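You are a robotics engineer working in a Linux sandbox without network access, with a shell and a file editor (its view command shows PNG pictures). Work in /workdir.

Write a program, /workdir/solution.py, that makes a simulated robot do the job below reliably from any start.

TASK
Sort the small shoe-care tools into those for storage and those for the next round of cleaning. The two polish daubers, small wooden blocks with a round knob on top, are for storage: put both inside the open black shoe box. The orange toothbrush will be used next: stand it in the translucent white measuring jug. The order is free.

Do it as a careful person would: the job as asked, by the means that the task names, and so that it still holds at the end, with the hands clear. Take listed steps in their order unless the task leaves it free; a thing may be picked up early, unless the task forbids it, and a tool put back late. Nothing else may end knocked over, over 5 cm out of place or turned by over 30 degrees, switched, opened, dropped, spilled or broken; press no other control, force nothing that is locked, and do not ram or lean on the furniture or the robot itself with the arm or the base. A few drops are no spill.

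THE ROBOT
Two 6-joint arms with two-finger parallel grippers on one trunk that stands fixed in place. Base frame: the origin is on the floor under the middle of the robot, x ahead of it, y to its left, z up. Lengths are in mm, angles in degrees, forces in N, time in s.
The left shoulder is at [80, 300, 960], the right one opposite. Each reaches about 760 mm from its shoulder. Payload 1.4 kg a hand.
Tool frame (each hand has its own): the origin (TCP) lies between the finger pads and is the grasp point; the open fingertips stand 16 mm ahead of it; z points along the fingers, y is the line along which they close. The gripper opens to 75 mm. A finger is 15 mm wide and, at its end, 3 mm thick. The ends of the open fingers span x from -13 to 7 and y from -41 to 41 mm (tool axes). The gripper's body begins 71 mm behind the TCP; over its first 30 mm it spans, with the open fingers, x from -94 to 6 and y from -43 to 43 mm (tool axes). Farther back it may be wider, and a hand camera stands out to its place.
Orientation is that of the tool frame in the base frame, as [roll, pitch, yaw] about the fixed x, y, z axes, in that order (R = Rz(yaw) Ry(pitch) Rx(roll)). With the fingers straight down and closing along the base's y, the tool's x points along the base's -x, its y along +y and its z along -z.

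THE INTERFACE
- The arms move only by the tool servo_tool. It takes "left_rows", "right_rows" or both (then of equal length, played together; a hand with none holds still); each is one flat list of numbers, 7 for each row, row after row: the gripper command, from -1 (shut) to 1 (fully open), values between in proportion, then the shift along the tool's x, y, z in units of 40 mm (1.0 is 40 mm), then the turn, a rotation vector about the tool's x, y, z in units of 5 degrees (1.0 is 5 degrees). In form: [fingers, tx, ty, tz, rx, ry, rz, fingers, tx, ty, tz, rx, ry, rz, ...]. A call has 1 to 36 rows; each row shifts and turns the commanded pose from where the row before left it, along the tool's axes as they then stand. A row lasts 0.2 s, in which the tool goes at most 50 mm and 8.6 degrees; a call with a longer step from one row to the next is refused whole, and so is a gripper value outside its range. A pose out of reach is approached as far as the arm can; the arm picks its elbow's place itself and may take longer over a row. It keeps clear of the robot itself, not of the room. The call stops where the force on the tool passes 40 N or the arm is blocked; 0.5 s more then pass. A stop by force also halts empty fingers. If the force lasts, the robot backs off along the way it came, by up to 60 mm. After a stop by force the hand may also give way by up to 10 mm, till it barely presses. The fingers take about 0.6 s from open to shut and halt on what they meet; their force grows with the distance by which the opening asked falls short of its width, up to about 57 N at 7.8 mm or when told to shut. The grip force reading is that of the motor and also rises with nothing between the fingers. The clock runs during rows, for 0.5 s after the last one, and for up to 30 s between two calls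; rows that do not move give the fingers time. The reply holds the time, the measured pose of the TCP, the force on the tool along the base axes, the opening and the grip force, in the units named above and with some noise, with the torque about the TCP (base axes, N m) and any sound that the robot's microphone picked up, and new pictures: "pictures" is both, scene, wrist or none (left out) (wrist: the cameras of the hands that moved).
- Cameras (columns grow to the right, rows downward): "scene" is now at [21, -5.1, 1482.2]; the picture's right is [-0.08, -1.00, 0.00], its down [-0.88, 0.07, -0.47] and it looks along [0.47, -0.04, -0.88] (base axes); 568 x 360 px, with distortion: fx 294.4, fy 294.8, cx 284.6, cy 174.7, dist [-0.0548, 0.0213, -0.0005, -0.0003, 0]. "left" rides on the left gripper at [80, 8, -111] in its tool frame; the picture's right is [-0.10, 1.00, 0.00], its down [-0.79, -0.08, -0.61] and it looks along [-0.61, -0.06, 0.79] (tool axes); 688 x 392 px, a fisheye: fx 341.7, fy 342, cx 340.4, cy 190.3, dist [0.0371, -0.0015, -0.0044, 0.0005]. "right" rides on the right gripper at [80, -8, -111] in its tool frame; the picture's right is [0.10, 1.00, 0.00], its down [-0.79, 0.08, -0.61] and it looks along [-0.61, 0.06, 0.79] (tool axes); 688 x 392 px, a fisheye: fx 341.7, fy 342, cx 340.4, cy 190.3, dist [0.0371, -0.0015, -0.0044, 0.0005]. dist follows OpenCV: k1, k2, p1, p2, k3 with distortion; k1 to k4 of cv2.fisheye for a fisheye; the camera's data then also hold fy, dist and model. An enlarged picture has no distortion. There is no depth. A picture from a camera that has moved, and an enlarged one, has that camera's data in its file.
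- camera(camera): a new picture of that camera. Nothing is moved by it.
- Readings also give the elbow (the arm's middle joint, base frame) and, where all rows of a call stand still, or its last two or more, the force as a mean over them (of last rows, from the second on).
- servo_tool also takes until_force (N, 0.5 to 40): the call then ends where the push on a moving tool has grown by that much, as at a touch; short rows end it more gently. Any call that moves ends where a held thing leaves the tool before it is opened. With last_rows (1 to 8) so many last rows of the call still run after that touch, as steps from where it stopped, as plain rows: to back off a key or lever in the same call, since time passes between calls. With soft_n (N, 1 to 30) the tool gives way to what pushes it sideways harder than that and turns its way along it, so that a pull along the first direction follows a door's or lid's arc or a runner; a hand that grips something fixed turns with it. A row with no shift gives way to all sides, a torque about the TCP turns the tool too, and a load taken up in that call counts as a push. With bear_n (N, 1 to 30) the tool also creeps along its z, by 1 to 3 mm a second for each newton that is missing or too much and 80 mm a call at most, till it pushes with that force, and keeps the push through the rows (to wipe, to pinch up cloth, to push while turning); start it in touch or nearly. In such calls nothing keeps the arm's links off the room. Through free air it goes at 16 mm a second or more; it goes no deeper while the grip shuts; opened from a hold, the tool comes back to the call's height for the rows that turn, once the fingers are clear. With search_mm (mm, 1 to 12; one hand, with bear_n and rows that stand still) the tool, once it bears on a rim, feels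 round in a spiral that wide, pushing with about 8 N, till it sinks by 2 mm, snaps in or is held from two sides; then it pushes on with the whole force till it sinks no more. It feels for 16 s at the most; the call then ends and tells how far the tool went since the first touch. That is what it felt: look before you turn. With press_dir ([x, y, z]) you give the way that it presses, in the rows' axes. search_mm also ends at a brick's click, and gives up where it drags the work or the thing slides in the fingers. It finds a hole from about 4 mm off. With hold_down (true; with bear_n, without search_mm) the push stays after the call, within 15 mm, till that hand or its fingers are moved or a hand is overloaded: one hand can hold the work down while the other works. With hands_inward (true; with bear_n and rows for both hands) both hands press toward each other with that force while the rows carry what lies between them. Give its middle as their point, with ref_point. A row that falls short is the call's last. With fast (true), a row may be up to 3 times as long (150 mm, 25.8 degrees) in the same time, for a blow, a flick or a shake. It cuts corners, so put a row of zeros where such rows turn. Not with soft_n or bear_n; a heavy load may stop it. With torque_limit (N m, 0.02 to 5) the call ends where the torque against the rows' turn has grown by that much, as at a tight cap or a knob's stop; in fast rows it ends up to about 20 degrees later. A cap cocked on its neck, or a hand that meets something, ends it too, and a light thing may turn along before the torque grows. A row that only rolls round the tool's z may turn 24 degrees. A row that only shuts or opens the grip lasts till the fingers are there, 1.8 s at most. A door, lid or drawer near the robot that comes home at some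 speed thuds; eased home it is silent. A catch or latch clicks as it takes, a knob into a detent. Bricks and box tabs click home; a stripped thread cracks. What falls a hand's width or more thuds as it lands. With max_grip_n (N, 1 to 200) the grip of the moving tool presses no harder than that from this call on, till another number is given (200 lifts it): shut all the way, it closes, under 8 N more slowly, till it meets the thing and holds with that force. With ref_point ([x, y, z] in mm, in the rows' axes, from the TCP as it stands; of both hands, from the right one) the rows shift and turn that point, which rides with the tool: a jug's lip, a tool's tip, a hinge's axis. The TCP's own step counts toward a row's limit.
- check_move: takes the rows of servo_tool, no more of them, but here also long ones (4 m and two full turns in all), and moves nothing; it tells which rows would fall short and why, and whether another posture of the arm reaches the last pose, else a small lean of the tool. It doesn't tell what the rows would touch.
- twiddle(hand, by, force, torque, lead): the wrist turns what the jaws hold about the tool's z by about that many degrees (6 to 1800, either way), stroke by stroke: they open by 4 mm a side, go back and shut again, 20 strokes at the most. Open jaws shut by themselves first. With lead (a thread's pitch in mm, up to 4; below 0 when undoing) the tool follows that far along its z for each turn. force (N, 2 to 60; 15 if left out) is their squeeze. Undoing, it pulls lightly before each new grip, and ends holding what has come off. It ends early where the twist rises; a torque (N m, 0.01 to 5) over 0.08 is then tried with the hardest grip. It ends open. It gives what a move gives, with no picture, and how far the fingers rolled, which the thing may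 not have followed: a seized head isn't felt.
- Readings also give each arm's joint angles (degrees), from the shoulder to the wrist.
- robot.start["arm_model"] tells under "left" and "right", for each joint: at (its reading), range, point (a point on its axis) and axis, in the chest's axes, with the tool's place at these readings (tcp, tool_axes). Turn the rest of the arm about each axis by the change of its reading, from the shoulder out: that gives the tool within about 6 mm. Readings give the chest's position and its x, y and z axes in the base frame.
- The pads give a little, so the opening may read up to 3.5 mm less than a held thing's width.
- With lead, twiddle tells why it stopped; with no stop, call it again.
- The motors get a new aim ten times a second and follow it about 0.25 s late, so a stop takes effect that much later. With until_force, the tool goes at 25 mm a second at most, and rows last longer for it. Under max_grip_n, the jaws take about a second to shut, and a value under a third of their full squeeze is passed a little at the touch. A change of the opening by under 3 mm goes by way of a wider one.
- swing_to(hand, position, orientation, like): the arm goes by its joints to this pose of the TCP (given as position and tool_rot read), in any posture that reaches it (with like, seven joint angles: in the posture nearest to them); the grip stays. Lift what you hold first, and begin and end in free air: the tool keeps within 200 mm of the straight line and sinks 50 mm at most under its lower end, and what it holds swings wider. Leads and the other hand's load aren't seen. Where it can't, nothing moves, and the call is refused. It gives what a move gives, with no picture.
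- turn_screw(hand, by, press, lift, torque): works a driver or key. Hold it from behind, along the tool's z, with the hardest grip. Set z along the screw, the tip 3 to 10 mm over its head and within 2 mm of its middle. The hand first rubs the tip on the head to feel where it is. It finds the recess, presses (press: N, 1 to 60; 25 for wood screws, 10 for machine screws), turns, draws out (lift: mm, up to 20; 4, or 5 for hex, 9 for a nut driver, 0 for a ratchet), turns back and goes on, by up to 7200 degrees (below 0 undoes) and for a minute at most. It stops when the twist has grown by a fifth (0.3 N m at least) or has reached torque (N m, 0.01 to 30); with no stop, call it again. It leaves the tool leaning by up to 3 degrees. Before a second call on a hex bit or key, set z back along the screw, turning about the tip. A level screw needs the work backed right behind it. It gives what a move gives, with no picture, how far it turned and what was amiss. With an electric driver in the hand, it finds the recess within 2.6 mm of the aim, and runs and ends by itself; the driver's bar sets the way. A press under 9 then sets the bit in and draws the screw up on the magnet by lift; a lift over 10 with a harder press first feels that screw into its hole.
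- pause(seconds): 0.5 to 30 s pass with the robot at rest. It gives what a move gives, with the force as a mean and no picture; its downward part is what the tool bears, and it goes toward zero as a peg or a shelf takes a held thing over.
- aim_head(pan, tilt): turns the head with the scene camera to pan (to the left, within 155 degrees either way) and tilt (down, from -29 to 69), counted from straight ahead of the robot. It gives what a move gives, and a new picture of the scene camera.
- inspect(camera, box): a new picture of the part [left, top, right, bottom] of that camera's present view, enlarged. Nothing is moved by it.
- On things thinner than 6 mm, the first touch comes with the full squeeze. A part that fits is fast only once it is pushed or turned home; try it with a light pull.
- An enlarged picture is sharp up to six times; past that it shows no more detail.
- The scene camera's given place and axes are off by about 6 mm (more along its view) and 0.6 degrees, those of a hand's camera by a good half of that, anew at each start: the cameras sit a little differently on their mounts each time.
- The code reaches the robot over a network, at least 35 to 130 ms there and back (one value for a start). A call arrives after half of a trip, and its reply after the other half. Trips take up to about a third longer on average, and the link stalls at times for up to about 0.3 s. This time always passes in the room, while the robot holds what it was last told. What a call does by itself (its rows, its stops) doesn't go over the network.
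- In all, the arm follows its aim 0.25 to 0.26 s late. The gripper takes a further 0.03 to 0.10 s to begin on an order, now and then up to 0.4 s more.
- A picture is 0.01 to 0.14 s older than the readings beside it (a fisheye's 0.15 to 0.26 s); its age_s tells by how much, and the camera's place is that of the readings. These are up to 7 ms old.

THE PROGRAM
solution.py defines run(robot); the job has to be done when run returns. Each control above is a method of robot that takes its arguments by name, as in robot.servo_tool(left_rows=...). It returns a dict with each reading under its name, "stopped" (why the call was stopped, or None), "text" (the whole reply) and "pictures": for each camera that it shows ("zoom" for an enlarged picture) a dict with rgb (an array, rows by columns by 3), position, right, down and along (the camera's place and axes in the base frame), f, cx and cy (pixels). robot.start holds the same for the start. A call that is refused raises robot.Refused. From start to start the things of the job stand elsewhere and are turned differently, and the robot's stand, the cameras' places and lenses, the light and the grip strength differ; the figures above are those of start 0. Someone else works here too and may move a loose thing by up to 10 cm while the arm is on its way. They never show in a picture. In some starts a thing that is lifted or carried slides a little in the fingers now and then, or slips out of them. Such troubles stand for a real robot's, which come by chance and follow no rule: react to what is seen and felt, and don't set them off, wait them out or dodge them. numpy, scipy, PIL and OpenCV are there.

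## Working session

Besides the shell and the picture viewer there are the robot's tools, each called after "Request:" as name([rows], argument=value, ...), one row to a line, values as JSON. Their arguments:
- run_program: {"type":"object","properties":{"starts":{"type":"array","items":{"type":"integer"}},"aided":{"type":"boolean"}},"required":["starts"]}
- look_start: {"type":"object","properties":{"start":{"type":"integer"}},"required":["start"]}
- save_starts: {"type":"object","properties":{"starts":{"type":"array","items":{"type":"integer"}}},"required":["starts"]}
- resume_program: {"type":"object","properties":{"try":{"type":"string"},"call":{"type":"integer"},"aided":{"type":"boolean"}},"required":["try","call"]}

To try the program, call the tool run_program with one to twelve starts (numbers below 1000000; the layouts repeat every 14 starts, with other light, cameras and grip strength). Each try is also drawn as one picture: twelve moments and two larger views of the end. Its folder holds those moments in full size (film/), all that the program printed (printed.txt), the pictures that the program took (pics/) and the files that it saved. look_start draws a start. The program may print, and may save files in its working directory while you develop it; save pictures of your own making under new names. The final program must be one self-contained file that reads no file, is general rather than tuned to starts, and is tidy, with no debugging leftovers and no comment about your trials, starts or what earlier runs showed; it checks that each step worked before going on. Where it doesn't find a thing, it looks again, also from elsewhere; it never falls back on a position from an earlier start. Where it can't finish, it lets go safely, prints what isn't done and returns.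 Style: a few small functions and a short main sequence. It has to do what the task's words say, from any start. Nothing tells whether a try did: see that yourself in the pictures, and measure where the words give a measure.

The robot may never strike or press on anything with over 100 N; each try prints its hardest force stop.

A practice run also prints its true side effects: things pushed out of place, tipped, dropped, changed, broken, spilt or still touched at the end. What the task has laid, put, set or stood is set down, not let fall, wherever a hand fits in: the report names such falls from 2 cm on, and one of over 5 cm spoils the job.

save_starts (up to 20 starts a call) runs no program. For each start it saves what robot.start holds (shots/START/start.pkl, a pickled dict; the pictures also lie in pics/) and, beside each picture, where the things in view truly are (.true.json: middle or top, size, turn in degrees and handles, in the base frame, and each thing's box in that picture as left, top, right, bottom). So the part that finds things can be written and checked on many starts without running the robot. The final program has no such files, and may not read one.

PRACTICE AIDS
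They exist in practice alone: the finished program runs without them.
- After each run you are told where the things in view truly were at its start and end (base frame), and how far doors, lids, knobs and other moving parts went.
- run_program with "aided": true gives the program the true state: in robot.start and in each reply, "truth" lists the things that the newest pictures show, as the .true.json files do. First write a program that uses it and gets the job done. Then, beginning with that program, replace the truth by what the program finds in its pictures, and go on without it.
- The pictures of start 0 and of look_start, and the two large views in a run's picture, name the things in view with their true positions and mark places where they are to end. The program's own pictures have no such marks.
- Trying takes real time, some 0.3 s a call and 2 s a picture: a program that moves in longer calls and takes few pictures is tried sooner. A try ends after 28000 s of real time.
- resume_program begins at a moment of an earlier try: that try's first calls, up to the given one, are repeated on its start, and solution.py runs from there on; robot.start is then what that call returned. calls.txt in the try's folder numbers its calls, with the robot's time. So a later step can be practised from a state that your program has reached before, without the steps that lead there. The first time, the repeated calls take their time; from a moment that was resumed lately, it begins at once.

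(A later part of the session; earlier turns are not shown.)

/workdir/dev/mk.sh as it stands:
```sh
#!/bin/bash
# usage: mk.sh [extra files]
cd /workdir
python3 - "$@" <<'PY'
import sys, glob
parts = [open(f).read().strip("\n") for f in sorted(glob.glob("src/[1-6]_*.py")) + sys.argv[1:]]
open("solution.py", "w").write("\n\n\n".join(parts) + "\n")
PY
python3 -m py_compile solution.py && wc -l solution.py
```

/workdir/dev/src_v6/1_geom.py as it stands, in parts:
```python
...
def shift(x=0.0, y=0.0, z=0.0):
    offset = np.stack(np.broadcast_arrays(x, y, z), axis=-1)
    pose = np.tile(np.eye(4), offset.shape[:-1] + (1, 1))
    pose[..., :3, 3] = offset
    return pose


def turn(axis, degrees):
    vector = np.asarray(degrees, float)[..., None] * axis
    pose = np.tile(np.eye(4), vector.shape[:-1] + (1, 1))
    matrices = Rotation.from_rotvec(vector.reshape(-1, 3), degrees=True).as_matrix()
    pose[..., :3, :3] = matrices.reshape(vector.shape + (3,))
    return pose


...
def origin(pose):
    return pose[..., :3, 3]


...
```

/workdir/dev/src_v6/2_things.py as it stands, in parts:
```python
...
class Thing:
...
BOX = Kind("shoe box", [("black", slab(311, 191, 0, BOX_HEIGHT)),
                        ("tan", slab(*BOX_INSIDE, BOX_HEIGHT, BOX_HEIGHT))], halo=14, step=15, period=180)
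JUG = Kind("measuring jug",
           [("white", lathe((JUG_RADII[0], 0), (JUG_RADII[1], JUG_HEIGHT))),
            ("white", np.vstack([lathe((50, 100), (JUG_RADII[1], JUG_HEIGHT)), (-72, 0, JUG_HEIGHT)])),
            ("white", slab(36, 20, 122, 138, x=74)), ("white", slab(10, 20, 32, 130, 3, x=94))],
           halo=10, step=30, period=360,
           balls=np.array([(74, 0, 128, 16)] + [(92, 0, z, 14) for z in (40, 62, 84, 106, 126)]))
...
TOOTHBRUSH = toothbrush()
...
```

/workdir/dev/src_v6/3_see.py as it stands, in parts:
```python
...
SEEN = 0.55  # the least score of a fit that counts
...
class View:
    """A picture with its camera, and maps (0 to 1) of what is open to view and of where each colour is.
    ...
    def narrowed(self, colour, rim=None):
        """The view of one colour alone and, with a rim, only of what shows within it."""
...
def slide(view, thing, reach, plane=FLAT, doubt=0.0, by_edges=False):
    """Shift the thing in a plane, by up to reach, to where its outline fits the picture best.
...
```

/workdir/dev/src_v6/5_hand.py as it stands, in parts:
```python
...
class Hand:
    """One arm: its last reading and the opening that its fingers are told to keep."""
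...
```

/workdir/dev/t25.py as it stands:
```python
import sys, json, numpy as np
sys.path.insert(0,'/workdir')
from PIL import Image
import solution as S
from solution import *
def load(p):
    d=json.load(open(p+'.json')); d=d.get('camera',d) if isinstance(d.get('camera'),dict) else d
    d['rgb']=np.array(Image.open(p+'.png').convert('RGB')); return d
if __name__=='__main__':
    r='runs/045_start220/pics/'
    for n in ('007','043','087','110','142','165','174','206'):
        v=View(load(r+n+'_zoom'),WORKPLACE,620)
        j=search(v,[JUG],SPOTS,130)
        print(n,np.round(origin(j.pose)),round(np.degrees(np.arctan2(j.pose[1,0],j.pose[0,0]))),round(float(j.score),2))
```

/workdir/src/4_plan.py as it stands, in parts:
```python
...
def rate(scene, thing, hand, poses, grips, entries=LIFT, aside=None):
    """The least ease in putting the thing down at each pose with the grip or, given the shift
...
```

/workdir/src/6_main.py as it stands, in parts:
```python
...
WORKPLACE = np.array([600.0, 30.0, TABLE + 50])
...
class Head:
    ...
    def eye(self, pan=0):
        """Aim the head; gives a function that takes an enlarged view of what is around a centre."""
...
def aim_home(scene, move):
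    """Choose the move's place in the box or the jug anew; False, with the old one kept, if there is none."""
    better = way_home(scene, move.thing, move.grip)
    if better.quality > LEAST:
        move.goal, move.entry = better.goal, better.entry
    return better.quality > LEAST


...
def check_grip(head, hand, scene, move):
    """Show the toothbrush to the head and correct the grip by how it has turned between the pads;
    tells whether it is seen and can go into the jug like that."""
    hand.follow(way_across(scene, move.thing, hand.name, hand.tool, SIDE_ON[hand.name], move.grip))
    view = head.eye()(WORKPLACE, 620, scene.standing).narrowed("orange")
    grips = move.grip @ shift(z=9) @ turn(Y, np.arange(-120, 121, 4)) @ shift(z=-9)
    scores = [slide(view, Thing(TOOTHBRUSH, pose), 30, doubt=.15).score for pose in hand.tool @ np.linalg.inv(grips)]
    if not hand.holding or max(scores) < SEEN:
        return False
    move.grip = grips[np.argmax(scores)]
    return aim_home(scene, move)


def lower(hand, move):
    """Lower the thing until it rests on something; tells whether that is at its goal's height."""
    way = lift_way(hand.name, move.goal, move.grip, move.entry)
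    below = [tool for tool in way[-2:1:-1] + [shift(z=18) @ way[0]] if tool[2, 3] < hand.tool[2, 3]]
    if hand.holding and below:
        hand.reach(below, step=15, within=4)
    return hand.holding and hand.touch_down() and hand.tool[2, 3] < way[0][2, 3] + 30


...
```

View /workdir/dev/v.png

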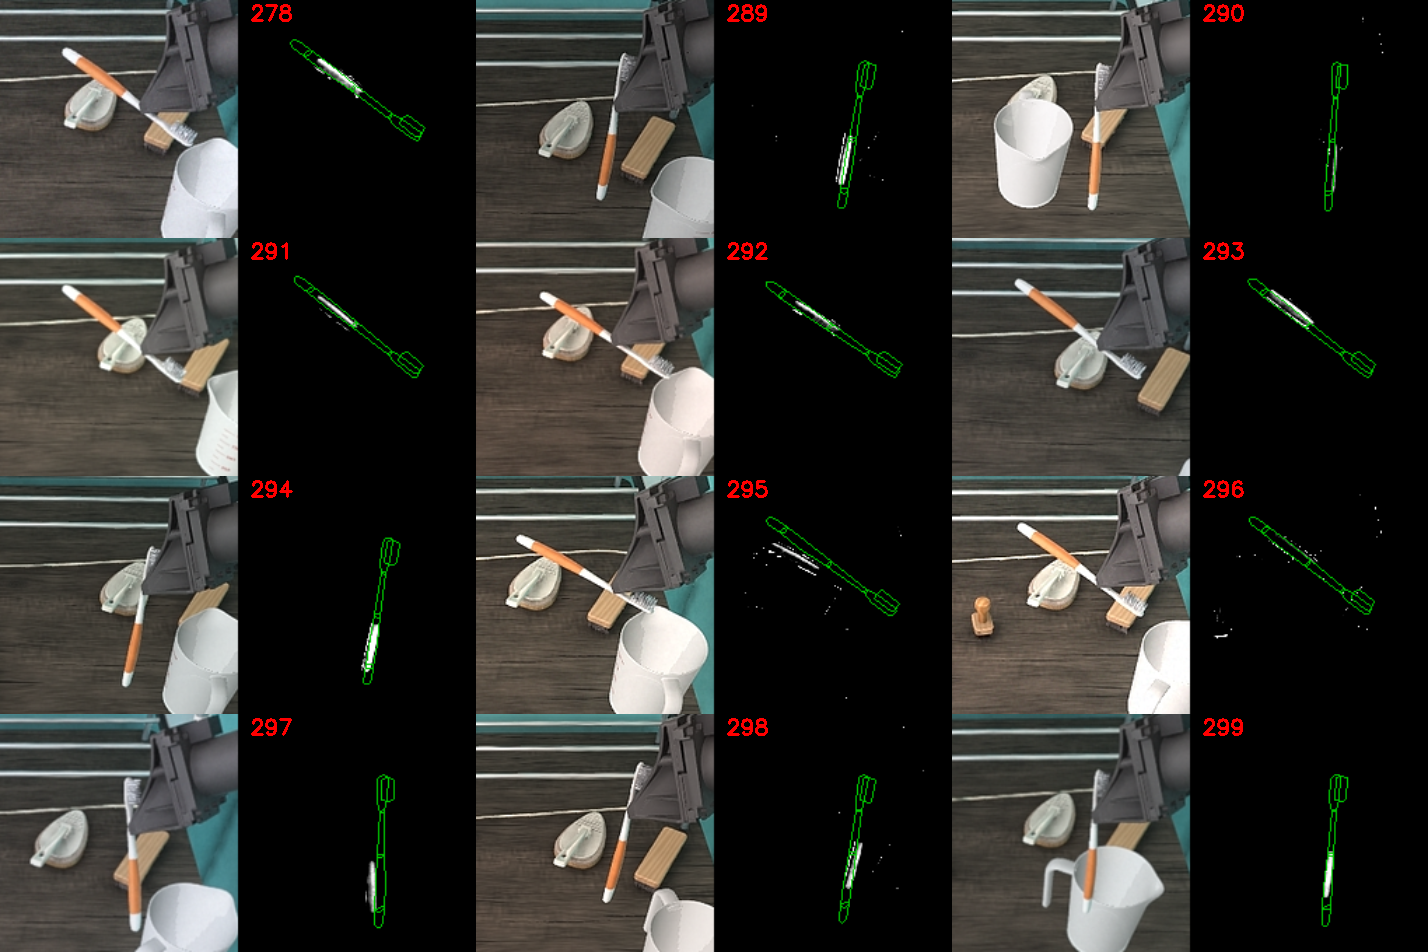

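```bash
cd /workdir; cat > dev/s9.py <<'E'
from s1 import *
import time
A=np.arange(-120,121,4)
for f in sorted(glob.glob('/workdir/runs/*/side.pkl')):
    d=pickle.load(open(f,'rb'))
    v=View(d['pic'],WORKPLACE,620,[Thing(BOX,d['box']),Thing(JUG,d['jug'])])
    grips=d['grip']@shift(z=9)@turn(Y,A)@shift(z=-9); poses=d['tool']@np.linalg.inv(grips)
    vb=copy.copy(v); vb.colours={'orange':v.colours['brown']}
    vw=copy.copy(v); vw.colours={'orange':v.colours['brown'],'white':v.colours['white']}
    out=[]
    for name,vv,e in (('brown',vb,False),('brown+e',vb,True),('all',v,False),('all+e',v,True),('bw+e',vw,True)):
        t=time.time()
        s=np.array([slide(vv,Thing(TOOTHBRUSH,p),30,doubt=.15,by_edges=e).score for p in poses])
        a=A[s.argmax()]; out.append(f'{name} {s.max():.2f}@{a:3d} other {s[abs(A-a)>20].max():.2f}')
    print(f.split('start')[-1][:3],' | '.join(out),round(time.time()-t,2))
E
python3 dev/s9.py
```

```text
278 brown 0.82@ -4 other 0.15 | brown+e 0.80@  0 other 0.21 | all 0.63@  0 other 0.08 | all+e 0.72@  0 other 0.18 | bw+e 0.77@  0 other 0.18 0.22
289 brown 0.84@  4 other 0.15 | brown+e 0.88@  0 other 0.22 | all 0.63@  0 other 0.10 | all+e 0.77@  0 other 0.26 | bw+e 0.81@  0 other 0.26 0.22
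290 brown 0.64@  4 other 0.22 | brown+e 0.74@  0 other 0.23 | all 0.49@  0 other 0.09 | all+e 0.67@  0 other 0.24 | bw+e 0.74@  0 other 0.24 0.21
291 brown 0.68@ -4 other 0.18 | brown+e 0.68@  0 other 0.17 | all 0.39@  0 other 0.18 | all+e 0.55@  0 other 0.19 | bw+e 0.63@  0 other 0.19 0.22
292 brown 0.77@ -4 other 0.15 | brown+e 0.68@ -4 other 0.18 | all 0.44@ -4 other 0.07 | all+e 0.51@ -4 other 0.17 | bw+e 0.59@ -4 other 0.18 0.23
293 brown 0.86@  0 other 0.10 | brown+e 0.88@  0 other 0.19 | all 0.54@  0 other 0.18 | all+e 0.72@  0 other 0.26 | bw+e 0.80@  0 other 0.26 0.22
294 brown 0.88@  4 other 0.14 | brown+e 0.82@  4 other 0.21 | all 0.51@  0 other 0.14 | all+e 0.62@  4 other 0.22 | bw+e 0.64@  4 other 0.22 0.21
295 brown 0.73@-12 other 0.04 | brown+e 0.74@ -8 other 0.16 | all 0.48@ -8 other 0.08 | all+e 0.62@ -8 other 0.16 | bw+e 0.71@ -8 other 0.16 0.23
296 brown 0.44@  0 other 0.03 | brown+e 0.57@  0 other 0.17 | all 0.41@ -4 other 0.09 | all+e 0.59@ -4 other 0.13 | bw+e 0.63@ -4 other 0.14 0.23
297 brown 0.83@  0 other 0.14 | brown+e 0.79@ -4 other 0.21 | all 0.55@ -4 other 0.12 | all+e 0.67@ -4 other 0.17 | bw+e 0.75@ -4 other 0.17 0.22
298 brown 0.69@  8 other 0.23 | brown+e 0.73@  8 other 0.28 | all 0.45@  4 other 0.09 | all+e 0.61@  4 other 0.30 | bw+e 0.65@  4 other 0.30 0.22
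299 brown 0.71@  4 other 0.16 | brown+e 0.74@  0 other 0.18 | all 0.49@  0 other 0.11 | all+e 0.65@  0 other 0.21 | bw+e 0.68@  0 other 0.21 0.22
```

```bash
cd /workdir; python3 - <<'E'
p='src/6_main.py'; s=open(p).read()
old=s[s.index('    view = head.eye()(WORKPLACE, 620, scene.standing).narrowed("orange")'):s.index('def lower(')]
new='''    view = head.eye()(WORKPLACE, 620, scene.standing)
    grips = move.grip @ shift(z=9) @ turn(Y, np.arange(-120, 121, 4)) @ shift(z=-9)
    scores = [slide(view, Thing(TOOTHBRUSH, pose), 30, doubt=.15, by_edges=True).score
              for pose in hand.tool @ np.linalg.inv(grips)]
    if not hand.holding or max(scores) < SEEN - .15:
        return False
    move.grip = grips[np.argmax(scores)]
    return aim_home(scene, move)


'''
s=s.replace(old,new); open(p,'w').write(s)
E
cat > dev/force5.py <<'E'
_line_up, _check, _take = line_up, check_grip, take
def swv(a): return shift(z=9) @ turn(Y, a) @ shift(z=-9)
def take(head, hand, scene, move, done=[]):
    if move.home is not scene.jug or done:
        return _take(head, hand, scene, move)
    th = move.thing
    opts = [a for a in sorted(range(-96, 97, 4), key=lambda a: -abs(a)) if abs(a) >= 24 and rate(scene, th, move.hand, th.pose, (move.grip @ swv(a))[None], aside=th.aside)[0] > 4]
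    if not opts:
        print("no swivel possible;", end=" "); return _take(head, hand, scene, move)
    a = opts[0]; move.grip = move.grip @ swv(a)
    ok = _take(head, hand, scene, move)
    if ok:
        done.append(1); move.grip = move.grip @ swv(-a); print(f"real swivel {a};", end=" ")
    return ok
def line_up(head, hand, scene, move):
    goal = move.goal; ok = _line_up(head, hand, scene, move)
    print("line_up", ok, np.round(origin(move.goal) - origin(goal))[:2], end="; "); return ok
def check_grip(head, hand, scene, move):
    g = move.grip; ok = _check(head, hand, scene, move)
    d = np.linalg.inv(g) @ move.grip
    print("check", ok, round(np.degrees(np.arctan2(d[0, 2], d[0, 0]))), end="; "); return ok
E
dev/mk.sh dev/force5.py
```

```text
1275 solution.py
```

Request:
run_program(starts=[300,301,302,303,304,305,306,307])

```text
start 300: the program ran to its end; ended at 474 s after 234 calls; force stops 0; side effects: none; picture: runs/068_start300/film.png
truly, at the start (base frame, mm): black polish dauber middle [444.0, 24.0, 790.0], turned -87.0 degrees; shoe box middle [567.0, 227.0, 808.0], turned 89.0 degrees; brown polish dauber middle [651.0, 26.0, 790.0], turned 21.0 degrees; toothbrush middle [560.0, -90.0, 758.0], turned -19.0 degrees; measuring jug middle [521.0, -251.0, 822.0], turned 33.0 degrees; wooden shoe brush middle [715.0, -335.0, 767.0], turned -32.0 degrees; front box flap middle [680.0, 485.0, 954.0], turned to 0.1 degrees (shut -245.0, open 0.0); scrubber handle middle [711.0, -171.0, 803.0], turned to 14.9 degrees (shut 0.0, open 80.0); box lid middle [510.0, 620.0, 768.0], turned -90.0 degrees; white scrubber middle [778.0, -205.0, 778.0], turned -27.0 degrees; scrubber pad middle [771.0, -201.0, 759.0]; charging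 lead plug middle [795.0, 281.0, 753.0], turned 165.0 degrees
truly, at the end (base frame, mm): black polish dauber middle [554.0, 217.0, 794.0], turned 89.0 degrees; shoe box middle [567.0, 227.0, 808.0], turned 89.0 degrees; brown polish dauber middle [559.0, 284.0, 794.0], turned 92.0 degrees; toothbrush middle [512.0, -275.0, 840.0], turned -77.0 degrees; measuring jug middle [521.0, -251.0, 822.0], turned 33.0 degrees; front box flap middle [680.0, 485.0, 954.0], turned to 0.1 degrees (shut -245.0, open 0.0); box lid middle [510.0, 620.0, 768.0], turned -90.0 degrees
truly, parts that move: front box flap turns from -245 (shut) to 0 (open) degrees: 0.1 at the start, 0.1 to 0.1 on the way, 0.1 at the end; scrubber handle turns from 0 (shut) to 80 (open) degrees: 14.9 at the start, 14.9 to 14.9 on the way, 14.9 at the end; right box flap turns from -255 (shut) to 0 (open) degrees: 0.1 at the start, 0.1 to 0.1 on the way, 0.1 at the end
real swivel -48; line_up False [0. 0.]; check False -48; The toothbrush wasn't set down where it was meant to be.
The shoe box has been moved.
The toothbrush wasn't picked up.
line_up True [-10.   6.]; Done: both daubers are in the box and the toothbrush stands in the jug.

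start 301: the program ran to its end; ended at 612 s after 332 calls; force stops 1, the hardest at 40 N; side effects: none; picture: runs/068_start301/film.png
truly, at the start (base frame, mm): black polish dauber middle [624.0, -47.0, 790.0], turned -54.0 degrees; shoe box middle [610.0, 240.0, 808.0], turned -90.0 degrees; brown polish dauber middle [683.0, 44.0, 790.0], turned 102.0 degrees; toothbrush middle [526.0, -87.0, 758.0], turned -73.0 degrees; measuring jug middle [581.0, -378.0, 822.0], turned -21.0 degrees; box lid middle [610.0, 620.0, 768.0], turned -90.0 degrees; front box flap middle [780.0, 485.0, 954.0], turned to 0.1 degrees (shut -245.0, open 0.0); wooden shoe brush middle [815.0, -335.0, 767.0], turned -32.0 degrees; scrubber handle middle [811.0, -171.0, 803.0], turned to 14.9 degrees (shut 0.0, open 80.0)
truly, at the end (base frame, mm): black polish dauber middle [636.0, 141.0, 794.0], turned -91.0 degrees; shoe box middle [610.0, 240.0, 808.0], turned -90.0 degrees; brown polish dauber middle [620.0, 249.0, 794.0], turned 147.0 degrees; toothbrush middle [581.0, -366.0, 839.0], turned 52.0 degrees; measuring jug middle [581.0, -378.0, 822.0], turned -21.0 degrees
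truly, parts that move: front box flap turns from -245 (shut) to 0 (open) degrees: 0.1 at the start, 0.1 to 0.1 on the way, 0.1 at the end; scrubber handle turns from 0 (shut) to 80 (open) degrees: 14.9 at the start, 14.9 to 14.9 on the way, 14.9 at the end; right box flap turns from -255 (shut) to 0 (open) degrees: 0.1 at the start, 0.1 to 0.1 on the way, 0.1 at the end
Stopped: stopped in row 10 (right hand): the held thing left the tool; the commanded pose is now the measured one
The toothbrush wasn't picked up.
The toothbrush wasn't picked up.
The toothbrush wasn't picked up.
Stopped: stopped in row 1 (right hand): the force on the tool passed its limit at 40 N (the readings are from after the stop); the commanded pose is now the measured one
no swivel possible; Stopped: stopped in row 10 (right hand): the held thing left the tool; the commanded pose is now the measured one
The toothbrush wasn't picked up.
no swivel possible; line_up True [-1. -1.]; Done: both daubers are in the box and the toothbrush stands in the jug.

start 302: the program ran to its end; ended at 361 s after 188 calls; force stops 0; side effects: none; picture: runs/068_start302/film.png
truly, at the start (base frame, mm): black polish dauber middle [644.0, -36.0, 790.0], turned 156.0 degrees; shoe box middle [512.0, 261.0, 808.0], turned -91.0 degrees; brown polish dauber middle [664.0, 31.0, 790.0], turned 67.0 degrees; toothbrush middle [512.0, -102.0, 758.0], turned 26.0 degrees; measuring jug middle [518.0, -357.0, 822.0], turned -43.0 degrees; box lid middle [560.0, 620.0, 768.0], turned -90.0 degrees; front box flap middle [730.0, 485.0, 954.0], turned to 0.1 degrees (shut -245.0, open 0.0); wooden shoe brush middle [765.0, -335.0, 767.0], turned -32.0 degrees; scrubber handle middle [761.0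, -171.0, 803.0], turned to 14.9 degrees (shut 0.0, open 80.0)
truly, at the end (base frame, mm): black polish dauber middle [510.0, 301.0, 794.0], turned -105.0 degrees; shoe box middle [512.0, 261.0, 808.0], turned -91.0 degrees; brown polish dauber middle [523.0, 207.0, 794.0], turned -11.0 degrees; toothbrush middle [504.0, -360.0, 839.0], turned -106.0 degrees; measuring jug middle [518.0, -357.0, 822.0], turned -43.0 degrees; front box flap middle [730.0, 485.0, 954.0], turned to 0.1 degrees (shut -245.0, open 0.0)
truly, parts that move: front box flap turns from -245 (shut) to 0 (open) degrees: 0.1 at the start, 0.1 to 0.1 on the way, 0.1 at the end; scrubber handle turns from 0 (shut) to 80 (open) degrees: 14.9 at the start, 14.9 to 14.9 on the way, 14.9 at the end; right box flap turns from -255 (shut) to 0 (open) degrees: 0.1 at the start, 0.1 to 0.1 on the way, 0.1 at the end
real swivel -52; line_up False [0. 0.]; check False -48; The toothbrush wasn't set down where it was meant to be.
line_up True [-9.  7.]; Done: both daubers are in the box and the toothbrush stands in the jug.

start 303: the program ran to its end; ended at 228 s after 125 calls; force stops 0; side effects: none; picture: runs/068_start303/film.png
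truly, at the start (base frame, mm): black polish dauber middle [571.0, -10.0, 790.0], turned -91.0 degrees; shoe box middle [530.0, 310.0, 808.0], turned -76.0 degrees; brown polish dauber middle [646.0, 7.0, 790.0], turned 162.0 degrees; toothbrush middle [518.0, 19.0, 758.0], turned -91.0 degrees; measuring jug middle [524.0, -312.0, 822.0], turned -83.0 degrees; wooden shoe brush middle [715.0, -285.0, 767.0], turned -32.0 degrees; scrubber handle middle [711.0, -121.0, 803.0], turned to 14.9 degrees (shut 0.0, open 80.0); front box flap middle [680.0, 535.0, 954.0], turned to 0.1 degrees (shut -245.0, open 0.0); box lid middle [510.0, 670.0, 768.0], turned -90.0 degrees; white scrubber middle [778.0, -155.0, 778.0], turned -27.0 degrees; scrubber pad middle [771.0, -151.0, 759.0]; charging lead plug middle [795.0, 331.0, 753.0], turned 165.0 degrees
truly, at the end (base frame, mm): black polish dauber middle [519.0, 350.0, 794.0], turned 30.0 degrees; shoe box middle [530.0, 310.0, 808.0], turned -76.0 degrees; brown polish dauber middle [552.0, 262.0, 794.0], turned 100.0 degrees; toothbrush middle [532.0, -305.0, 838.0], turned -36.0 degrees; measuring jug middle [524.0, -312.0, 822.0], turned -83.0 degrees; front box flap middle [680.0, 535.0, 954.0], turned to 0.1 degrees (shut -245.0, open 0.0)
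truly, parts that move: scrubber handle turns from 0 (shut) to 80 (open) degrees: 14.9 at the start, 14.9 to 14.9 on the way, 14.9 at the end; front box flap turns from -245 (shut) to 0 (open) degrees: 0.1 at the start, 0.1 to 0.1 on the way, 0.1 at the end; right box flap turns from -255 (shut) to 0 (open) degrees: 0.1 at the start, 0.1 to 0.1 on the way, 0.1 at the end
no swivel possible; Stopped: stopped in row 10 (right hand): the held thing left the tool; the commanded pose is now the measured one
The toothbrush wasn't picked up.
no swivel possible; line_up False [0. 0.]; check True 0; line_up False [0. 0.]; Done: both daubers are in the box and the toothbrush stands in the jug.

start 304: the program ran to its end; ended at 303 s after 168 calls; force stops 0; side effects: none; picture: runs/068_start304/film.png
truly, at the start (base frame, mm): black polish dauber middle [579.0, 125.0, 790.0], turned -84.0 degrees; shoe box middle [560.0, 340.0, 808.0], turned -90.0 degrees; brown polish dauber middle [701.0, 137.0, 790.0], turned -11.0 degrees; toothbrush middle [561.0, 41.0, 758.0], turned -1.0 degrees; measuring jug middle [640.0, -79.0, 822.0], turned 3.0 degrees; wooden shoe brush middle [765.0, -235.0, 767.0], turned -32.0 degrees; scrubber handle middle [761.0, -71.0, 803.0], turned to 14.9 degrees (shut 0.0, open 80.0); front box flap middle [730.0, 585.0, 954.0], turned to 0.1 degrees (shut -245.0, open 0.0)
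truly, at the end (base frame, mm): black polish dauber middle [562.0, 385.0, 794.0], turned -57.0 degrees; shoe box middle [560.0, 340.0, 808.0], turned -90.0 degrees; brown polish dauber middle [562.0, 284.0, 794.0], turned -122.0 degrees; toothbrush middle [637.0, -72.0, 839.0], turned 51.0 degrees; measuring jug middle [640.0, -79.0, 822.0], turned 3.0 degrees; front box flap middle [730.0, 585.0, 954.0], turned to 0.1 degrees (shut -245.0, open 0.0)
truly, parts that move: scrubber handle turns from 0 (shut) to 80 (open) degrees: 14.9 at the start, 14.9 to 14.9 on the way, 14.9 at the end; front box flap turns from -245 (shut) to 0 (open) degrees: 0.1 at the start, 0.1 to 0.1 on the way, 0.1 at the end; right box flap turns from -255 (shut) to 0 (open) degrees: 0.1 at the start, 0.1 to 0.1 on the way, 0.1 at the end
no swivel possible; line_up True [4. 2.]; The dauber wasn't picked up.
Done: both daubers are in the box and the toothbrush stands in the jug.

start 305: the program ran to its end; ended at 199 s after 109 calls; force stops 0; side effects: none; picture: runs/068_start305/film.png
truly, at the start (base frame, mm): black polish dauber middle [566.0, 12.0, 790.0], turned -155.0 degrees; shoe box middle [557.0, 267.0, 808.0], turned 67.0 degrees; brown polish dauber middle [649.0, -25.0, 790.0], turned -19.0 degrees; toothbrush middle [628.0, -101.0, 758.0], turned -166.0 degrees; measuring jug middle [558.0, -351.0, 822.0], turned -123.0 degrees; box lid middle [560.0, 620.0, 768.0], turned -90.0 degrees; wooden shoe brush middle [765.0, -335.0, 767.0], turned -32.0 degrees; front box flap middle [730.0, 485.0, 954.0], turned to 0.1 degrees (shut -245.0, open 0.0); scrubber handle middle [761.0, -171.0, 803.0], turned to 14.9 degrees (shut 0.0, open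 80.0); white scrubber middle [828.0, -205.0, 778.0], turned -27.0 degrees
truly, at the end (base frame, mm): black polish dauber middle [581.0, 310.0, 794.0], turned -109.0 degrees; shoe box middle [557.0, 267.0, 808.0], turned 67.0 degrees; brown polish dauber middle [522.0, 168.0, 794.0], turned -102.0 degrees; toothbrush middle [566.0, -337.0, 835.0], turned -81.0 degrees; measuring jug middle [558.0, -343.0, 822.0], turned -125.0 degrees; front box flap middle [730.0, 485.0, 954.0], turned to 0.1 degrees (shut -245.0, open 0.0)
truly, parts that move: front box flap turns from -245 (shut) to 0 (open) degrees: 0.1 at the start, 0.1 to 0.1 on the way, 0.1 at the end; scrubber handle turns from 0 (shut) to 80 (open) degrees: 14.9 at the start, 14.9 to 14.9 on the way, 14.9 at the end; right box flap turns from -255 (shut) to 0 (open) degrees: 0.1 at the start, 0.1 to 0.1 on the way, 0.1 at the end
real swivel 24; line_up True [-2. -8.]; Done: both daubers are in the box and the toothbrush stands in the jug.

start 306: the program ran to its end; ended at 249 s after 147 calls; force stops 0; side effects: none; picture: runs/068_start306/film.png
truly, at the start (base frame, mm): black polish dauber middle [617.0, 48.0, 790.0], turned -61.0 degrees; shoe box middle [593.0, 306.0, 808.0], turned 91.0 degrees; brown polish dauber middle [685.0, 73.0, 790.0], turned -152.0 degrees; toothbrush middle [711.0, -47.0, 758.0], turned -173.0 degrees; measuring jug middle [521.0, -281.0, 822.0], turned 166.0 degrees; wooden shoe brush middle [765.0, -285.0, 767.0], turned -32.0 degrees; front box flap middle [730.0, 535.0, 954.0], turned to 0.1 degrees (shut -245.0, open 0.0); scrubber handle middle [761.0, -121.0, 803.0], turned to 14.9 degrees (shut 0.0, open 80.0); box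 lid middle [560.0, 670.0, 768.0], turned -90.0 degrees
truly, at the end (base frame, mm): black polish dauber middle [592.0, 302.0, 794.0], turned -32.0 degrees; shoe box middle [593.0, 306.0, 808.0], turned 91.0 degrees; brown polish dauber middle [544.0, 253.0, 794.0], turned 2.0 degrees; toothbrush middle [539.0, -302.0, 840.0], turned -83.0 degrees; measuring jug middle [521.0, -281.0, 822.0], turned 167.0 degrees; front box flap middle [730.0, 535.0, 954.0], turned to 0.1 degrees (shut -245.0, open 0.0)
truly, parts that move: front box flap turns from -245 (shut) to 0 (open) degrees: 0.1 at the start, 0.1 to 0.1 on the way, 0.1 at the end; scrubber handle turns from 0 (shut) to 80 (open) degrees: 14.9 at the start, 14.9 to 14.9 on the way, 14.9 at the end; right box flap turns from -255 (shut) to 0 (open) degrees: 0.1 at the start, 0.1 to 0.1 on the way, 0.1 at the end
no swivel possible; line_up True [-6.  4.]; Done: both daubers are in the box and the toothbrush stands in the jug.

start 307: the program ran to its end; ended at 283 s after 154 calls; force stops 0; side effects: none; picture: runs/068_start307/film.png
truly, at the start (base frame, mm): black polish dauber middle [510.0, -3.0, 790.0], turned 157.0 degrees; shoe box middle [503.0, 263.0, 808.0], turned 1.0 degrees; brown polish dauber middle [648.0, 49.0, 790.0], turned -53.0 degrees; toothbrush middle [510.0, -155.0, 758.0], turned -180.0 degrees; measuring jug middle [470.0, -372.0, 822.0], turned 96.0 degrees; front box flap middle [680.0, 485.0, 954.0], turned to 0.1 degrees (shut -245.0, open 0.0); box lid middle [510.0, 620.0, 768.0], turned -90.0 degrees; charging lead plug middle [795.0, 281.0, 753.0], turned 165.0 degrees; wooden shoe brush middle [715.0, -335.0, 767.0], turned -32.0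 degrees; scrubber handle middle [711.0, -171.0, 803.0], turned to 14.9 degrees (shut 0.0, open 80.0)
truly, at the end (base frame, mm): black polish dauber middle [481.0, 265.0, 794.0], turned 103.0 degrees; shoe box middle [503.0, 263.0, 808.0], turned 1.0 degrees; brown polish dauber middle [557.0, 259.0, 794.0], turned -34.0 degrees; toothbrush middle [479.0, -355.0, 837.0], turned 46.0 degrees; measuring jug middle [468.0, -370.0, 822.0], turned 95.0 degrees; front box flap middle [680.0, 485.0, 954.0], turned to 0.1 degrees (shut -245.0, open 0.0); box lid middle [510.0, 620.0, 768.0], turned -90.0 degrees
truly, parts that move: front box flap turns from -245 (shut) to 0 (open) degrees: 0.1 at the start, 0.1 to 0.1 on the way, 0.1 at the end; scrubber handle turns from 0 (shut) to 80 (open) degrees: 14.9 at the start, 14.9 to 14.9 on the way, 14.9 at the end; right box flap turns from -255 (shut) to 0 (open) degrees: 0.1 at the start, 0.1 to 0.1 on the way, 0.1 at the end
real swivel 52; line_up False [0. 0.]; check False 48; The toothbrush wasn't set down where it was meant to be.
Stopped: stopped in row 7 (right hand): the held thing left the tool; the commanded pose is now the measured one
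The toothbrush wasn't picked up.
line_up True [-23.  -6.]; Done: both daubers are in the box and the toothbrush stands in the jug.
```

```bash
cd /workdir; cat runs/068_start301/printed.txt; head -c 1200 runs/068_start301/calls.txt; echo; awk '{printf "%s:%s:%s ", $1,$2,substr($4,1,3)}' runs/068_start301/calls.txt | fold -w 220; ls runs/068_start301/pics | grep png | tr '\n' ' '
```

```text
Stopped: stopped in row 10 (right hand): the held thing left the tool; the commanded pose is now the measured one
The toothbrush wasn't picked up.
The toothbrush wasn't picked up.
The toothbrush wasn't picked up.
Stopped: stopped in row 1 (right hand): the force on the tool passed its limit at 40 N (the readings are from after the stop); the commanded pose is now the measured one
no swivel possible; Stopped: stopped in row 10 (right hand): the held thing left the tool; the commanded pose is now the measured one
The toothbrush wasn't picked up.
no swivel possible; line_up True [-1. -1.]; Done: both daubers are in the box and the toothbrush stands in the jug.
1 2.2 s servo_tool
2 4.5 s servo_tool
3 6.7 s servo_tool
4 9.1 s servo_tool
5 10.2 s aim_head
6 10.4 s inspect
7 13.0 s inspect
8 14.6 s inspect
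9 15.8 s inspect
10 22.0 s servo_tool
11 23.1 s aim_head
12 23.2 s inspect
13 25.2 s servo_tool
14 26.2 s servo_tool
15 26.3 s camera
16 28.5 s servo_tool
17 29.4 s servo_tool
18 29.5 s camera
19 31.3 s servo_tool
20 33.1 s servo_tool
21 34.3 s servo_tool
22 35.2 s servo_tool
23 37.8 s servo_tool
24 40.3 s servo_tool
25 41.3 s servo_tool
26 42.3 s servo_tool
27 43.3 s aim_head
28 43.5 s inspect
29 46.2 s servo_tool
30 50.8 s servo_tool
31 51.7 s servo_tool
32 52.7 s servo_tool
33 55.3 s servo_tool
34 59.1 s servo_tool
35 60.2 s aim_head
36 60.3 s inspect
37 62.8 s inspect
38 64.4 s inspect
39 71.0 s servo_tool
40 72.0 s servo_tool
41 72.9 s servo_tool
42 73.9 s servo_tool
43 74.9 s servo_tool
44 75.7 s servo_tool
45 76.7 s aim_head
46 76.8 s inspect
47 78.1 s servo_tool
48 79.8 s servo_tool
49 81.0 s servo_tool
50 82.2 s servo_tool
51 83.2 s servo_tool
52 83.2 s camera
53 87.3 s servo_tool
54 89.3 s servo_tool
55 90.3 s servo_tool
56 94.9 s servo_tool
57 95.8 s servo_tool
58 96.8 s servo_tool
59 101.4 s servo_tool
60 102.4 s servo_tool
61 
1:2.2:ser 2:4.5:ser 3:6.7:ser 4:9.1:ser 5:10.2:aim 6:10.4:ins 7:13.0:ins 8:14.6:ins 9:15.8:ins 10:22.0:ser 11:23.1:aim 12:23.2:ins 13:25.2:ser 14:26.2:ser 15:26.3:cam 16:28.5:ser 17:29.4:ser 18:29.5:cam 19:31.3:ser 20:33
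.1:ser 21:34.3:ser 22:35.2:ser 23:37.8:ser 24:40.3:ser 25:41.3:ser 26:42.3:ser 27:43.3:aim 28:43.5:ins 29:46.2:ser 30:50.8:ser 31:51.7:ser 32:52.7:ser 33:55.3:ser 34:59.1:ser 35:60.2:aim 36:60.3:ins 37:62.8:ins 38:64.4:i
ns 39:71.0:ser 40:72.0:ser 41:72.9:ser 42:73.9:ser 43:74.9:ser 44:75.7:ser 45:76.7:aim 46:76.8:ins 47:78.1:ser 48:79.8:ser 49:81.0:ser 50:82.2:ser 51:83.2:ser 52:83.2:cam 53:87.3:ser 54:89.3:ser 55:90.3:ser 56:94.9:ser 5
7:95.8:ser 58:96.8:ser 59:101.4:ser 60:102.4:ser 61:103.3:ser 62:105.8:ser 63:106.8:ser 64:107.8:ser 65:110.3:ser 66:113.8:ser 67:114.8:aim 68:115.0:ins 69:117.5:ins 70:119.1:ins 71:128.7:ser 72:129.7:aim 73:129.9:ins 74
:131.9:ser 75:131.9:cam 76:136.3:ser 77:137.2:ser 78:139.9:ser 79:144.7:ser 80:145.8:aim 81:145.9:ins 82:148.4:ins 83:150.1:ins 84:158.1:ser 85:159.0:ser 86:160.1:aim 87:160.2:ins 88:162.2:ser 89:163.2:ser 90:163.3:cam 9
1:167.4:ser 92:168.3:ser 93:169.9:ser 94:174.5:ser 95:175.4:ser 96:176.4:ser 97:181.0:ser 98:182.0:ser 99:182.9:ser 100:185.9:ser 101:188.0:ser 102:189.0:ser 103:190.0:aim 104:190.2:ins 105:192.8:ser 106:194.0:ser 107:19
8.5:ser 108:199.5:ser 109:200.5:ser 110:203.1:ser 111:207.3:ser 112:208.3:aim 113:208.4:ins 114:210.7:ins 115:212.0:ins 116:218.2:ser 117:219.2:ser 118:220.3:aim 119:220.4:ins 120:222.4:ser 121:223.4:ser 122:224.6:ser 12
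3:225.8:ser 124:226.9:ser 125:227.9:ser 126:228.9:ser 127:229.6:ser 128:232.2:ser 129:235.8:ser 130:236.8:aim 131:236.9:ins 132:239.5:ins 133:240.9:ins 134:249.7:ser 135:250.6:ser 136:251.7:aim 137:251.8:ins 138:253.8:se
r 139:254.8:ser 140:254.9:cam 141:259.4:ser 142:260.3:ser 143:261.3:ser 144:261.4:cam 145:265.8:ser 146:266.8:ser 147:267.7:ser 148:269.3:ser 149:270.3:ser 150:271.2:ser 151:275.8:ser 152:276.8:ser 153:277.8:ser 154:282.
3:ser 155:283.1:ser 156:284.1:ser 157:287.1:ser 158:288.5:ser 159:289.5:ser 160:290.4:ser 161:291.5:aim 162:291.6:ins 163:294.3:ser 164:298.8:ser 165:299.8:ser 166:300.8:ser 167:303.7:ser 168:307.9:ser 169:308.9:aim 170:
309.1:ins 171:311.6:ins 172:312.9:ins 173:319.9:ser 174:321.0:aim 175:321.1:ins 176:323.1:ser 177:324.1:ser 178:324.2:cam 179:327.9:ser 180:329.5:ser 181:334.0:ser 182:335.0:ser 183:336.0:ser 184:340.5:ser 185:341.5:ser 
186:342.5:ser 187:345.0:ser 188:346.0:ser 189:346.9:ser 190:349.7:ser 191:353.7:ser 192:354.8:aim 193:354.9:ins 194:357.1:ins 195:358.3:ins 196:367.0:ser 197:368.2:ser 198:369.2:aim 199:369.4:ins 200:371.4:ser 201:371.4:
cam 202:374.9:ser 203:376.6:ser 204:381.1:ser 205:382.1:ser 206:383.1:ser 207:387.6:ser 208:388.6:ser 209:389.6:ser 210:392.0:ser 211:393.6:ser 212:394.7:aim 213:394.8:ins 214:397.4:ser 215:398.6:ser 216:399.6:ser 217:40
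4.1:ser 218:405.1:ser 219:406.1:ser 220:408.6:ser 221:412.9:ser 222:413.9:aim 223:414.0:ins 224:416.3:ins 225:417.6:ins 226:424.3:ser 227:425.4:aim 228:425.5:ins 229:427.5:ser 230:428.5:ser 231:428.6:cam 232:432.3:ser 23
3:433.9:ser 234:434.8:ser 235:439.4:ser 236:440.4:ser 237:441.4:ser 238:445.9:ser 239:446.9:ser 240:447.9:ser 241:450.7:ser 242:456.1:ser 243:457.1:ser 244:458.1:ser 245:459.1:aim 246:459.3:ins 247:460.4:aim 248:460.6:in
s 249:463.6:ser 250:468.1:ser 251:469.1:ser 252:470.1:ser 253:472.9:ser 254:475.7:ser 255:476.7:aim 256:476.9:ins 257:479.4:ins 258:480.5:ins 259:484.8:ser 260:484.9:cam 261:490.7:ser 262:496.3:ser 263:497.3:ser 264:498.
3:aim 265:498.4:ins 266:500.5:ser 267:501.4:ser 268:501.5:cam 269:503.7:ser 270:504.7:ser 271:505.7:ser 272:505.7:cam 273:507.6:ser 274:509.4:ser 275:510.4:ser 276:511.3:ser 277:512.3:ser 278:513.3:ser 279:516.1:ser 280:
517.8:ser 281:518.9:aim 282:519.0:ins 283:521.6:ser 284:522.8:ser 285:523.8:ser 286:528.3:ser 287:529.5:ser 288:530.5:ser 289:533.0:ser 290:537.2:ser 291:538.3:aim 292:538.4:ins 293:540.9:ins 294:541.9:ins 295:546.2:ser 
296:546.2:cam 297:552.1:ser 298:556.6:ser 299:557.6:aim 300:557.8:ins 301:559.8:ser 302:560.8:ser 303:561.7:ser 304:562.7:ser 305:563.7:ser 306:563.7:cam 307:565.7:ser 308:566.7:ser 309:567.6:ser 310:568.6:ser 311:570.4:
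ser 312:571.5:ser 313:572.5:ser 314:575.1:ser 315:577.6:ser 316:578.5:ser 317:579.6:aim 318:579.7:ins 319:582.4:ser 320:583.5:ser 321:584.5:ser 322:589.1:ser 323:590.0:ser 324:591.0:ser 325:593.6:ser 326:596.6:ser 327:59
7.7:aim 328:597.8:ins 329:601.2:ins 330:605.5:ser 331:605.6:cam 332:611.9:ser 000_left.png 000_right.png 000_scene.png 006_scene.png 007_zoom.png 008_zoom.png 009_zoom.png 010_zoom.png 014_scene.png 015_zoom.png 018_left.png 022_left.png 033_scene.png 034_zoom.png 043_scene.png 044_zoom.png 045_zoom.png 046_zoom.png 054_scene.png 055_zoom.png 062_right.png 082_scene.png 083_zoom.png 084_zoom.png 085_zoom.png 088_scene.png 089_zoom.png 091_right.png 098_scene.png 099_zoom.png 100_zoom.png 101_zoom.png 105_scene.png 106_zoom.png 109_right.png 124_scene.png 125_zoom.png 134_scene.png 135_zoom.png 136_zoom.png 137_zoom.png 140_scene.png 141_zoom.png 153_scene.png 154_zoom.png 155_zoom.png 156_zoom.png 160_scene.png 161_zoom.png 164_right.png 168_right.png 187_scene.png 188_zoom.png 196_scene.png 197_zoom.png 198_zoom.png 199_zoom.png 201_scene.png 202_zoom.png 205_right.png 220_scene.png 221_zoom.png 222_zoom.png 223_zoom.png 226_scene.png 227_zoom.png 229_right.png 241_scene.png 242_zoom.png 251_scene.png 252_zoom.png 253_zoom.png 254_zoom.png 256_scene.png 257_zoom.png 260_right.png 275_scene.png 276_zoom.png 277_scene.png 278_zoom.png 285_scene.png 286_zoom.png 287_zoom.png 288_zoom.png 290_right.png 294_scene.png 295_zoom.png 298_right.png 302_right.png 311_scene.png 312_zoom.png 321_scene.png 322_zoom.png 323_zoom.png 324_zoom.png 326_right.png 329_scene.png 330_zoom.png 336_left.png 347_scene.png 348_zoom.png 357_scene.png 358_zoom.png 359_zoom.png 361_right.png 
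```

View /workdir/runs/068_start301/film.png

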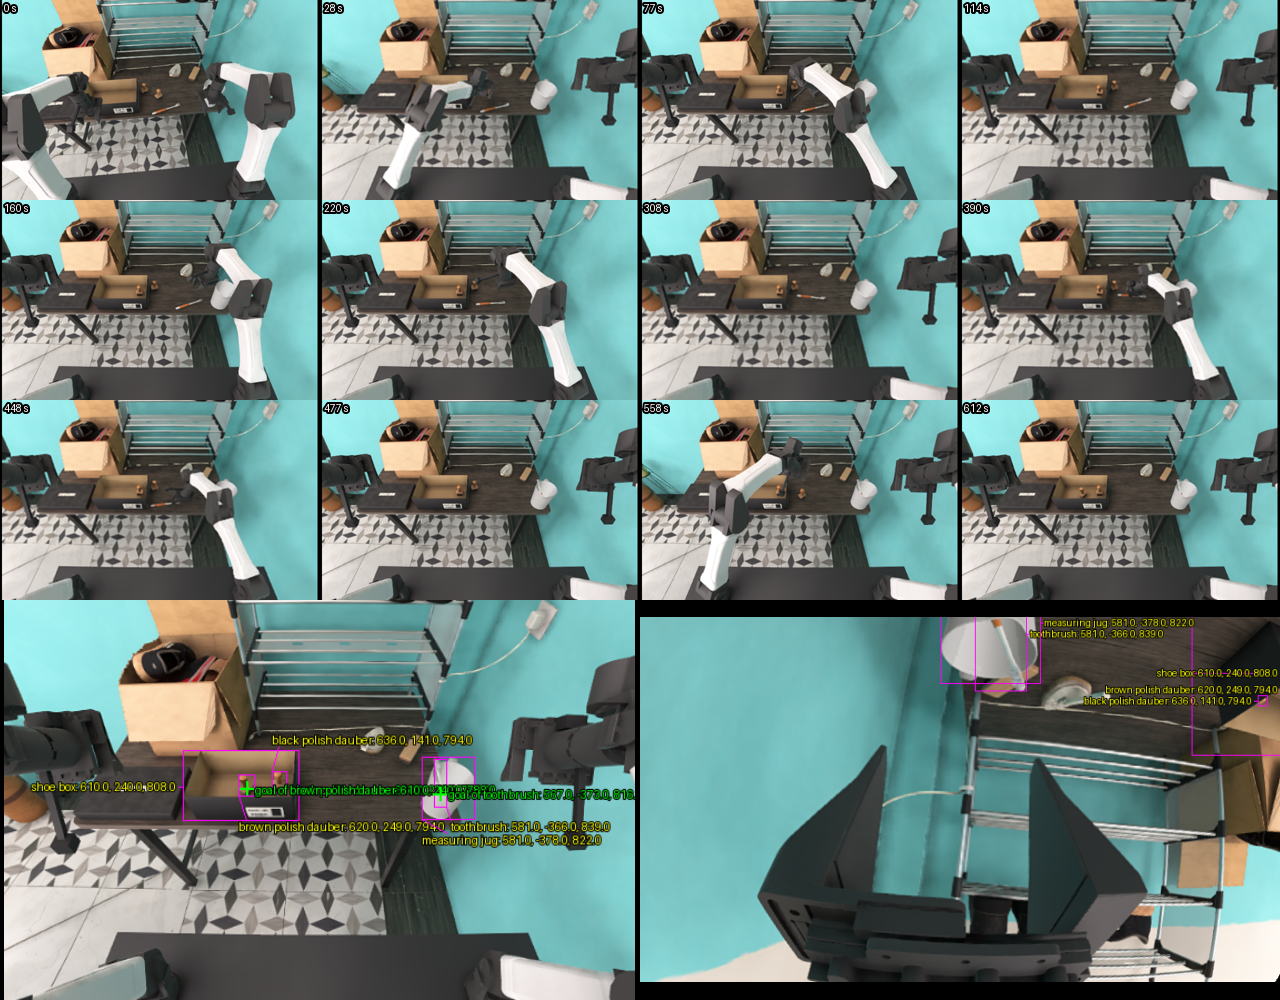

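```bash
cd /workdir; dev/mk.sh dev/trace.py
```

```text
1331 solution.py
```

Request:
run_program(starts=[301,303])

```text
start 301: the program ran to its end; ended at 327 s after 193 calls; force stops 0; side effects: none; picture: runs/069_start301/film.png
truly, at the start (base frame, mm): black polish dauber middle [624.0, -47.0, 790.0], turned -54.0 degrees; shoe box middle [610.0, 240.0, 808.0], turned -90.0 degrees; brown polish dauber middle [683.0, 44.0, 790.0], turned 102.0 degrees; toothbrush middle [526.0, -87.0, 758.0], turned -73.0 degrees; measuring jug middle [581.0, -378.0, 822.0], turned -21.0 degrees; box lid middle [610.0, 620.0, 768.0], turned -90.0 degrees; front box flap middle [780.0, 485.0, 954.0], turned to 0.1 degrees (shut -245.0, open 0.0); wooden shoe brush middle [815.0, -335.0, 767.0], turned -32.0 degrees; scrubber handle middle [811.0, -171.0, 803.0], turned to 14.9 degrees (shut 0.0, open 80.0)
truly, at the end (base frame, mm): black polish dauber middle [638.0, 170.0, 794.0], turned -90.0 degrees; shoe box middle [610.0, 240.0, 808.0], turned -90.0 degrees; brown polish dauber middle [632.0, 298.0, 794.0], turned 178.0 degrees; toothbrush middle [593.0, -378.0, 843.0], turned 19.0 degrees; measuring jug middle [581.0, -378.0, 822.0], turned -21.0 degrees
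truly, parts that move: front box flap turns from -245 (shut) to 0 (open) degrees: 0.1 at the start, 0.1 to 0.1 on the way, 0.1 at the end; scrubber handle turns from 0 (shut) to 80 (open) degrees: 14.9 at the start, 14.9 to 14.9 on the way, 14.9 at the end; right box flap turns from -255 (shut) to 0 (open) degrees: 0.1 at the start, 0.1 to 0.1 on the way, 0.1 at the end
ld23 rt19   sight [6, -55, 21] 0.63
  take False gap 36.0
The toothbrush wasn't picked up.
  lower False dz 23 gap 36.0
rt*18 rt17 rd*7   sight [0, 0, 0] 0.56
ld19 Done: both daubers are in the box and the toothbrush stands in the jug.

start 303: the program ran to its end; ended at 179 s after 104 calls; force stops 0; side effects: none; picture: runs/069_start303/film.png
truly, at the start (base frame, mm): black polish dauber middle [571.0, -10.0, 790.0], turned -91.0 degrees; shoe box middle [530.0, 310.0, 808.0], turned -76.0 degrees; brown polish dauber middle [646.0, 7.0, 790.0], turned 162.0 degrees; toothbrush middle [518.0, 19.0, 758.0], turned -91.0 degrees; measuring jug middle [524.0, -312.0, 822.0], turned -83.0 degrees; wooden shoe brush middle [715.0, -285.0, 767.0], turned -32.0 degrees; scrubber handle middle [711.0, -121.0, 803.0], turned to 14.9 degrees (shut 0.0, open 80.0); front box flap middle [680.0, 535.0, 954.0], turned to 0.1 degrees (shut -245.0, open 0.0); box lid middle [510.0, 670.0, 768.0], turned -90.0 degrees; white scrubber middle [778.0, -155.0, 778.0], turned -27.0 degrees; scrubber pad middle [771.0, -151.0, 759.0]; charging lead plug middle [795.0, 331.0, 753.0], turned 165.0 degrees
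truly, at the end (base frame, mm): black polish dauber middle [518.0, 350.0, 794.0], turned 17.0 degrees; shoe box middle [530.0, 310.0, 808.0], turned -76.0 degrees; brown polish dauber middle [553.0, 262.0, 794.0], turned 101.0 degrees; toothbrush middle [539.0, -293.0, 840.0], turned 35.0 degrees; measuring jug middle [524.0, -312.0, 822.0], turned -83.0 degrees; front box flap middle [680.0, 535.0, 954.0], turned to 0.1 degrees (shut -245.0, open 0.0)
truly, parts that move: scrubber handle turns from 0 (shut) to 80 (open) degrees: 14.9 at the start, 14.9 to 14.9 on the way, 14.9 at the end; front box flap turns from -245 (shut) to 0 (open) degrees: 0.1 at the start, 0.1 to 0.1 on the way, 0.1 at the end; right box flap turns from -255 (shut) to 0 (open) degrees: 0.1 at the start, 0.1 to 0.1 on the way, 0.1 at the end
ld14 ld26 rt21 Done: both daubers are in the box and the toothbrush stands in the jug.
```

```bash
cd /workdir; cat > dev/peek2.py <<'E'
def run(robot):
    for name in ("right",):
        h = Hand(robot, name)
        r = robot.camera(camera=name)
        print(name, "gap", h.gap, "at", np.round(origin(h.tool)), robot.start[name + "_tool_rot"], "F", robot.start[name + "_ft_force"], robot.start[name + "_grasp_force"])
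        for t in r.get("truth", []):
            if "tooth" in t["name"]: print({k: t[k] for k in t if k != "box"})
E
dev/mk.sh dev/peek2.py
```

```text
1261 solution.py
```

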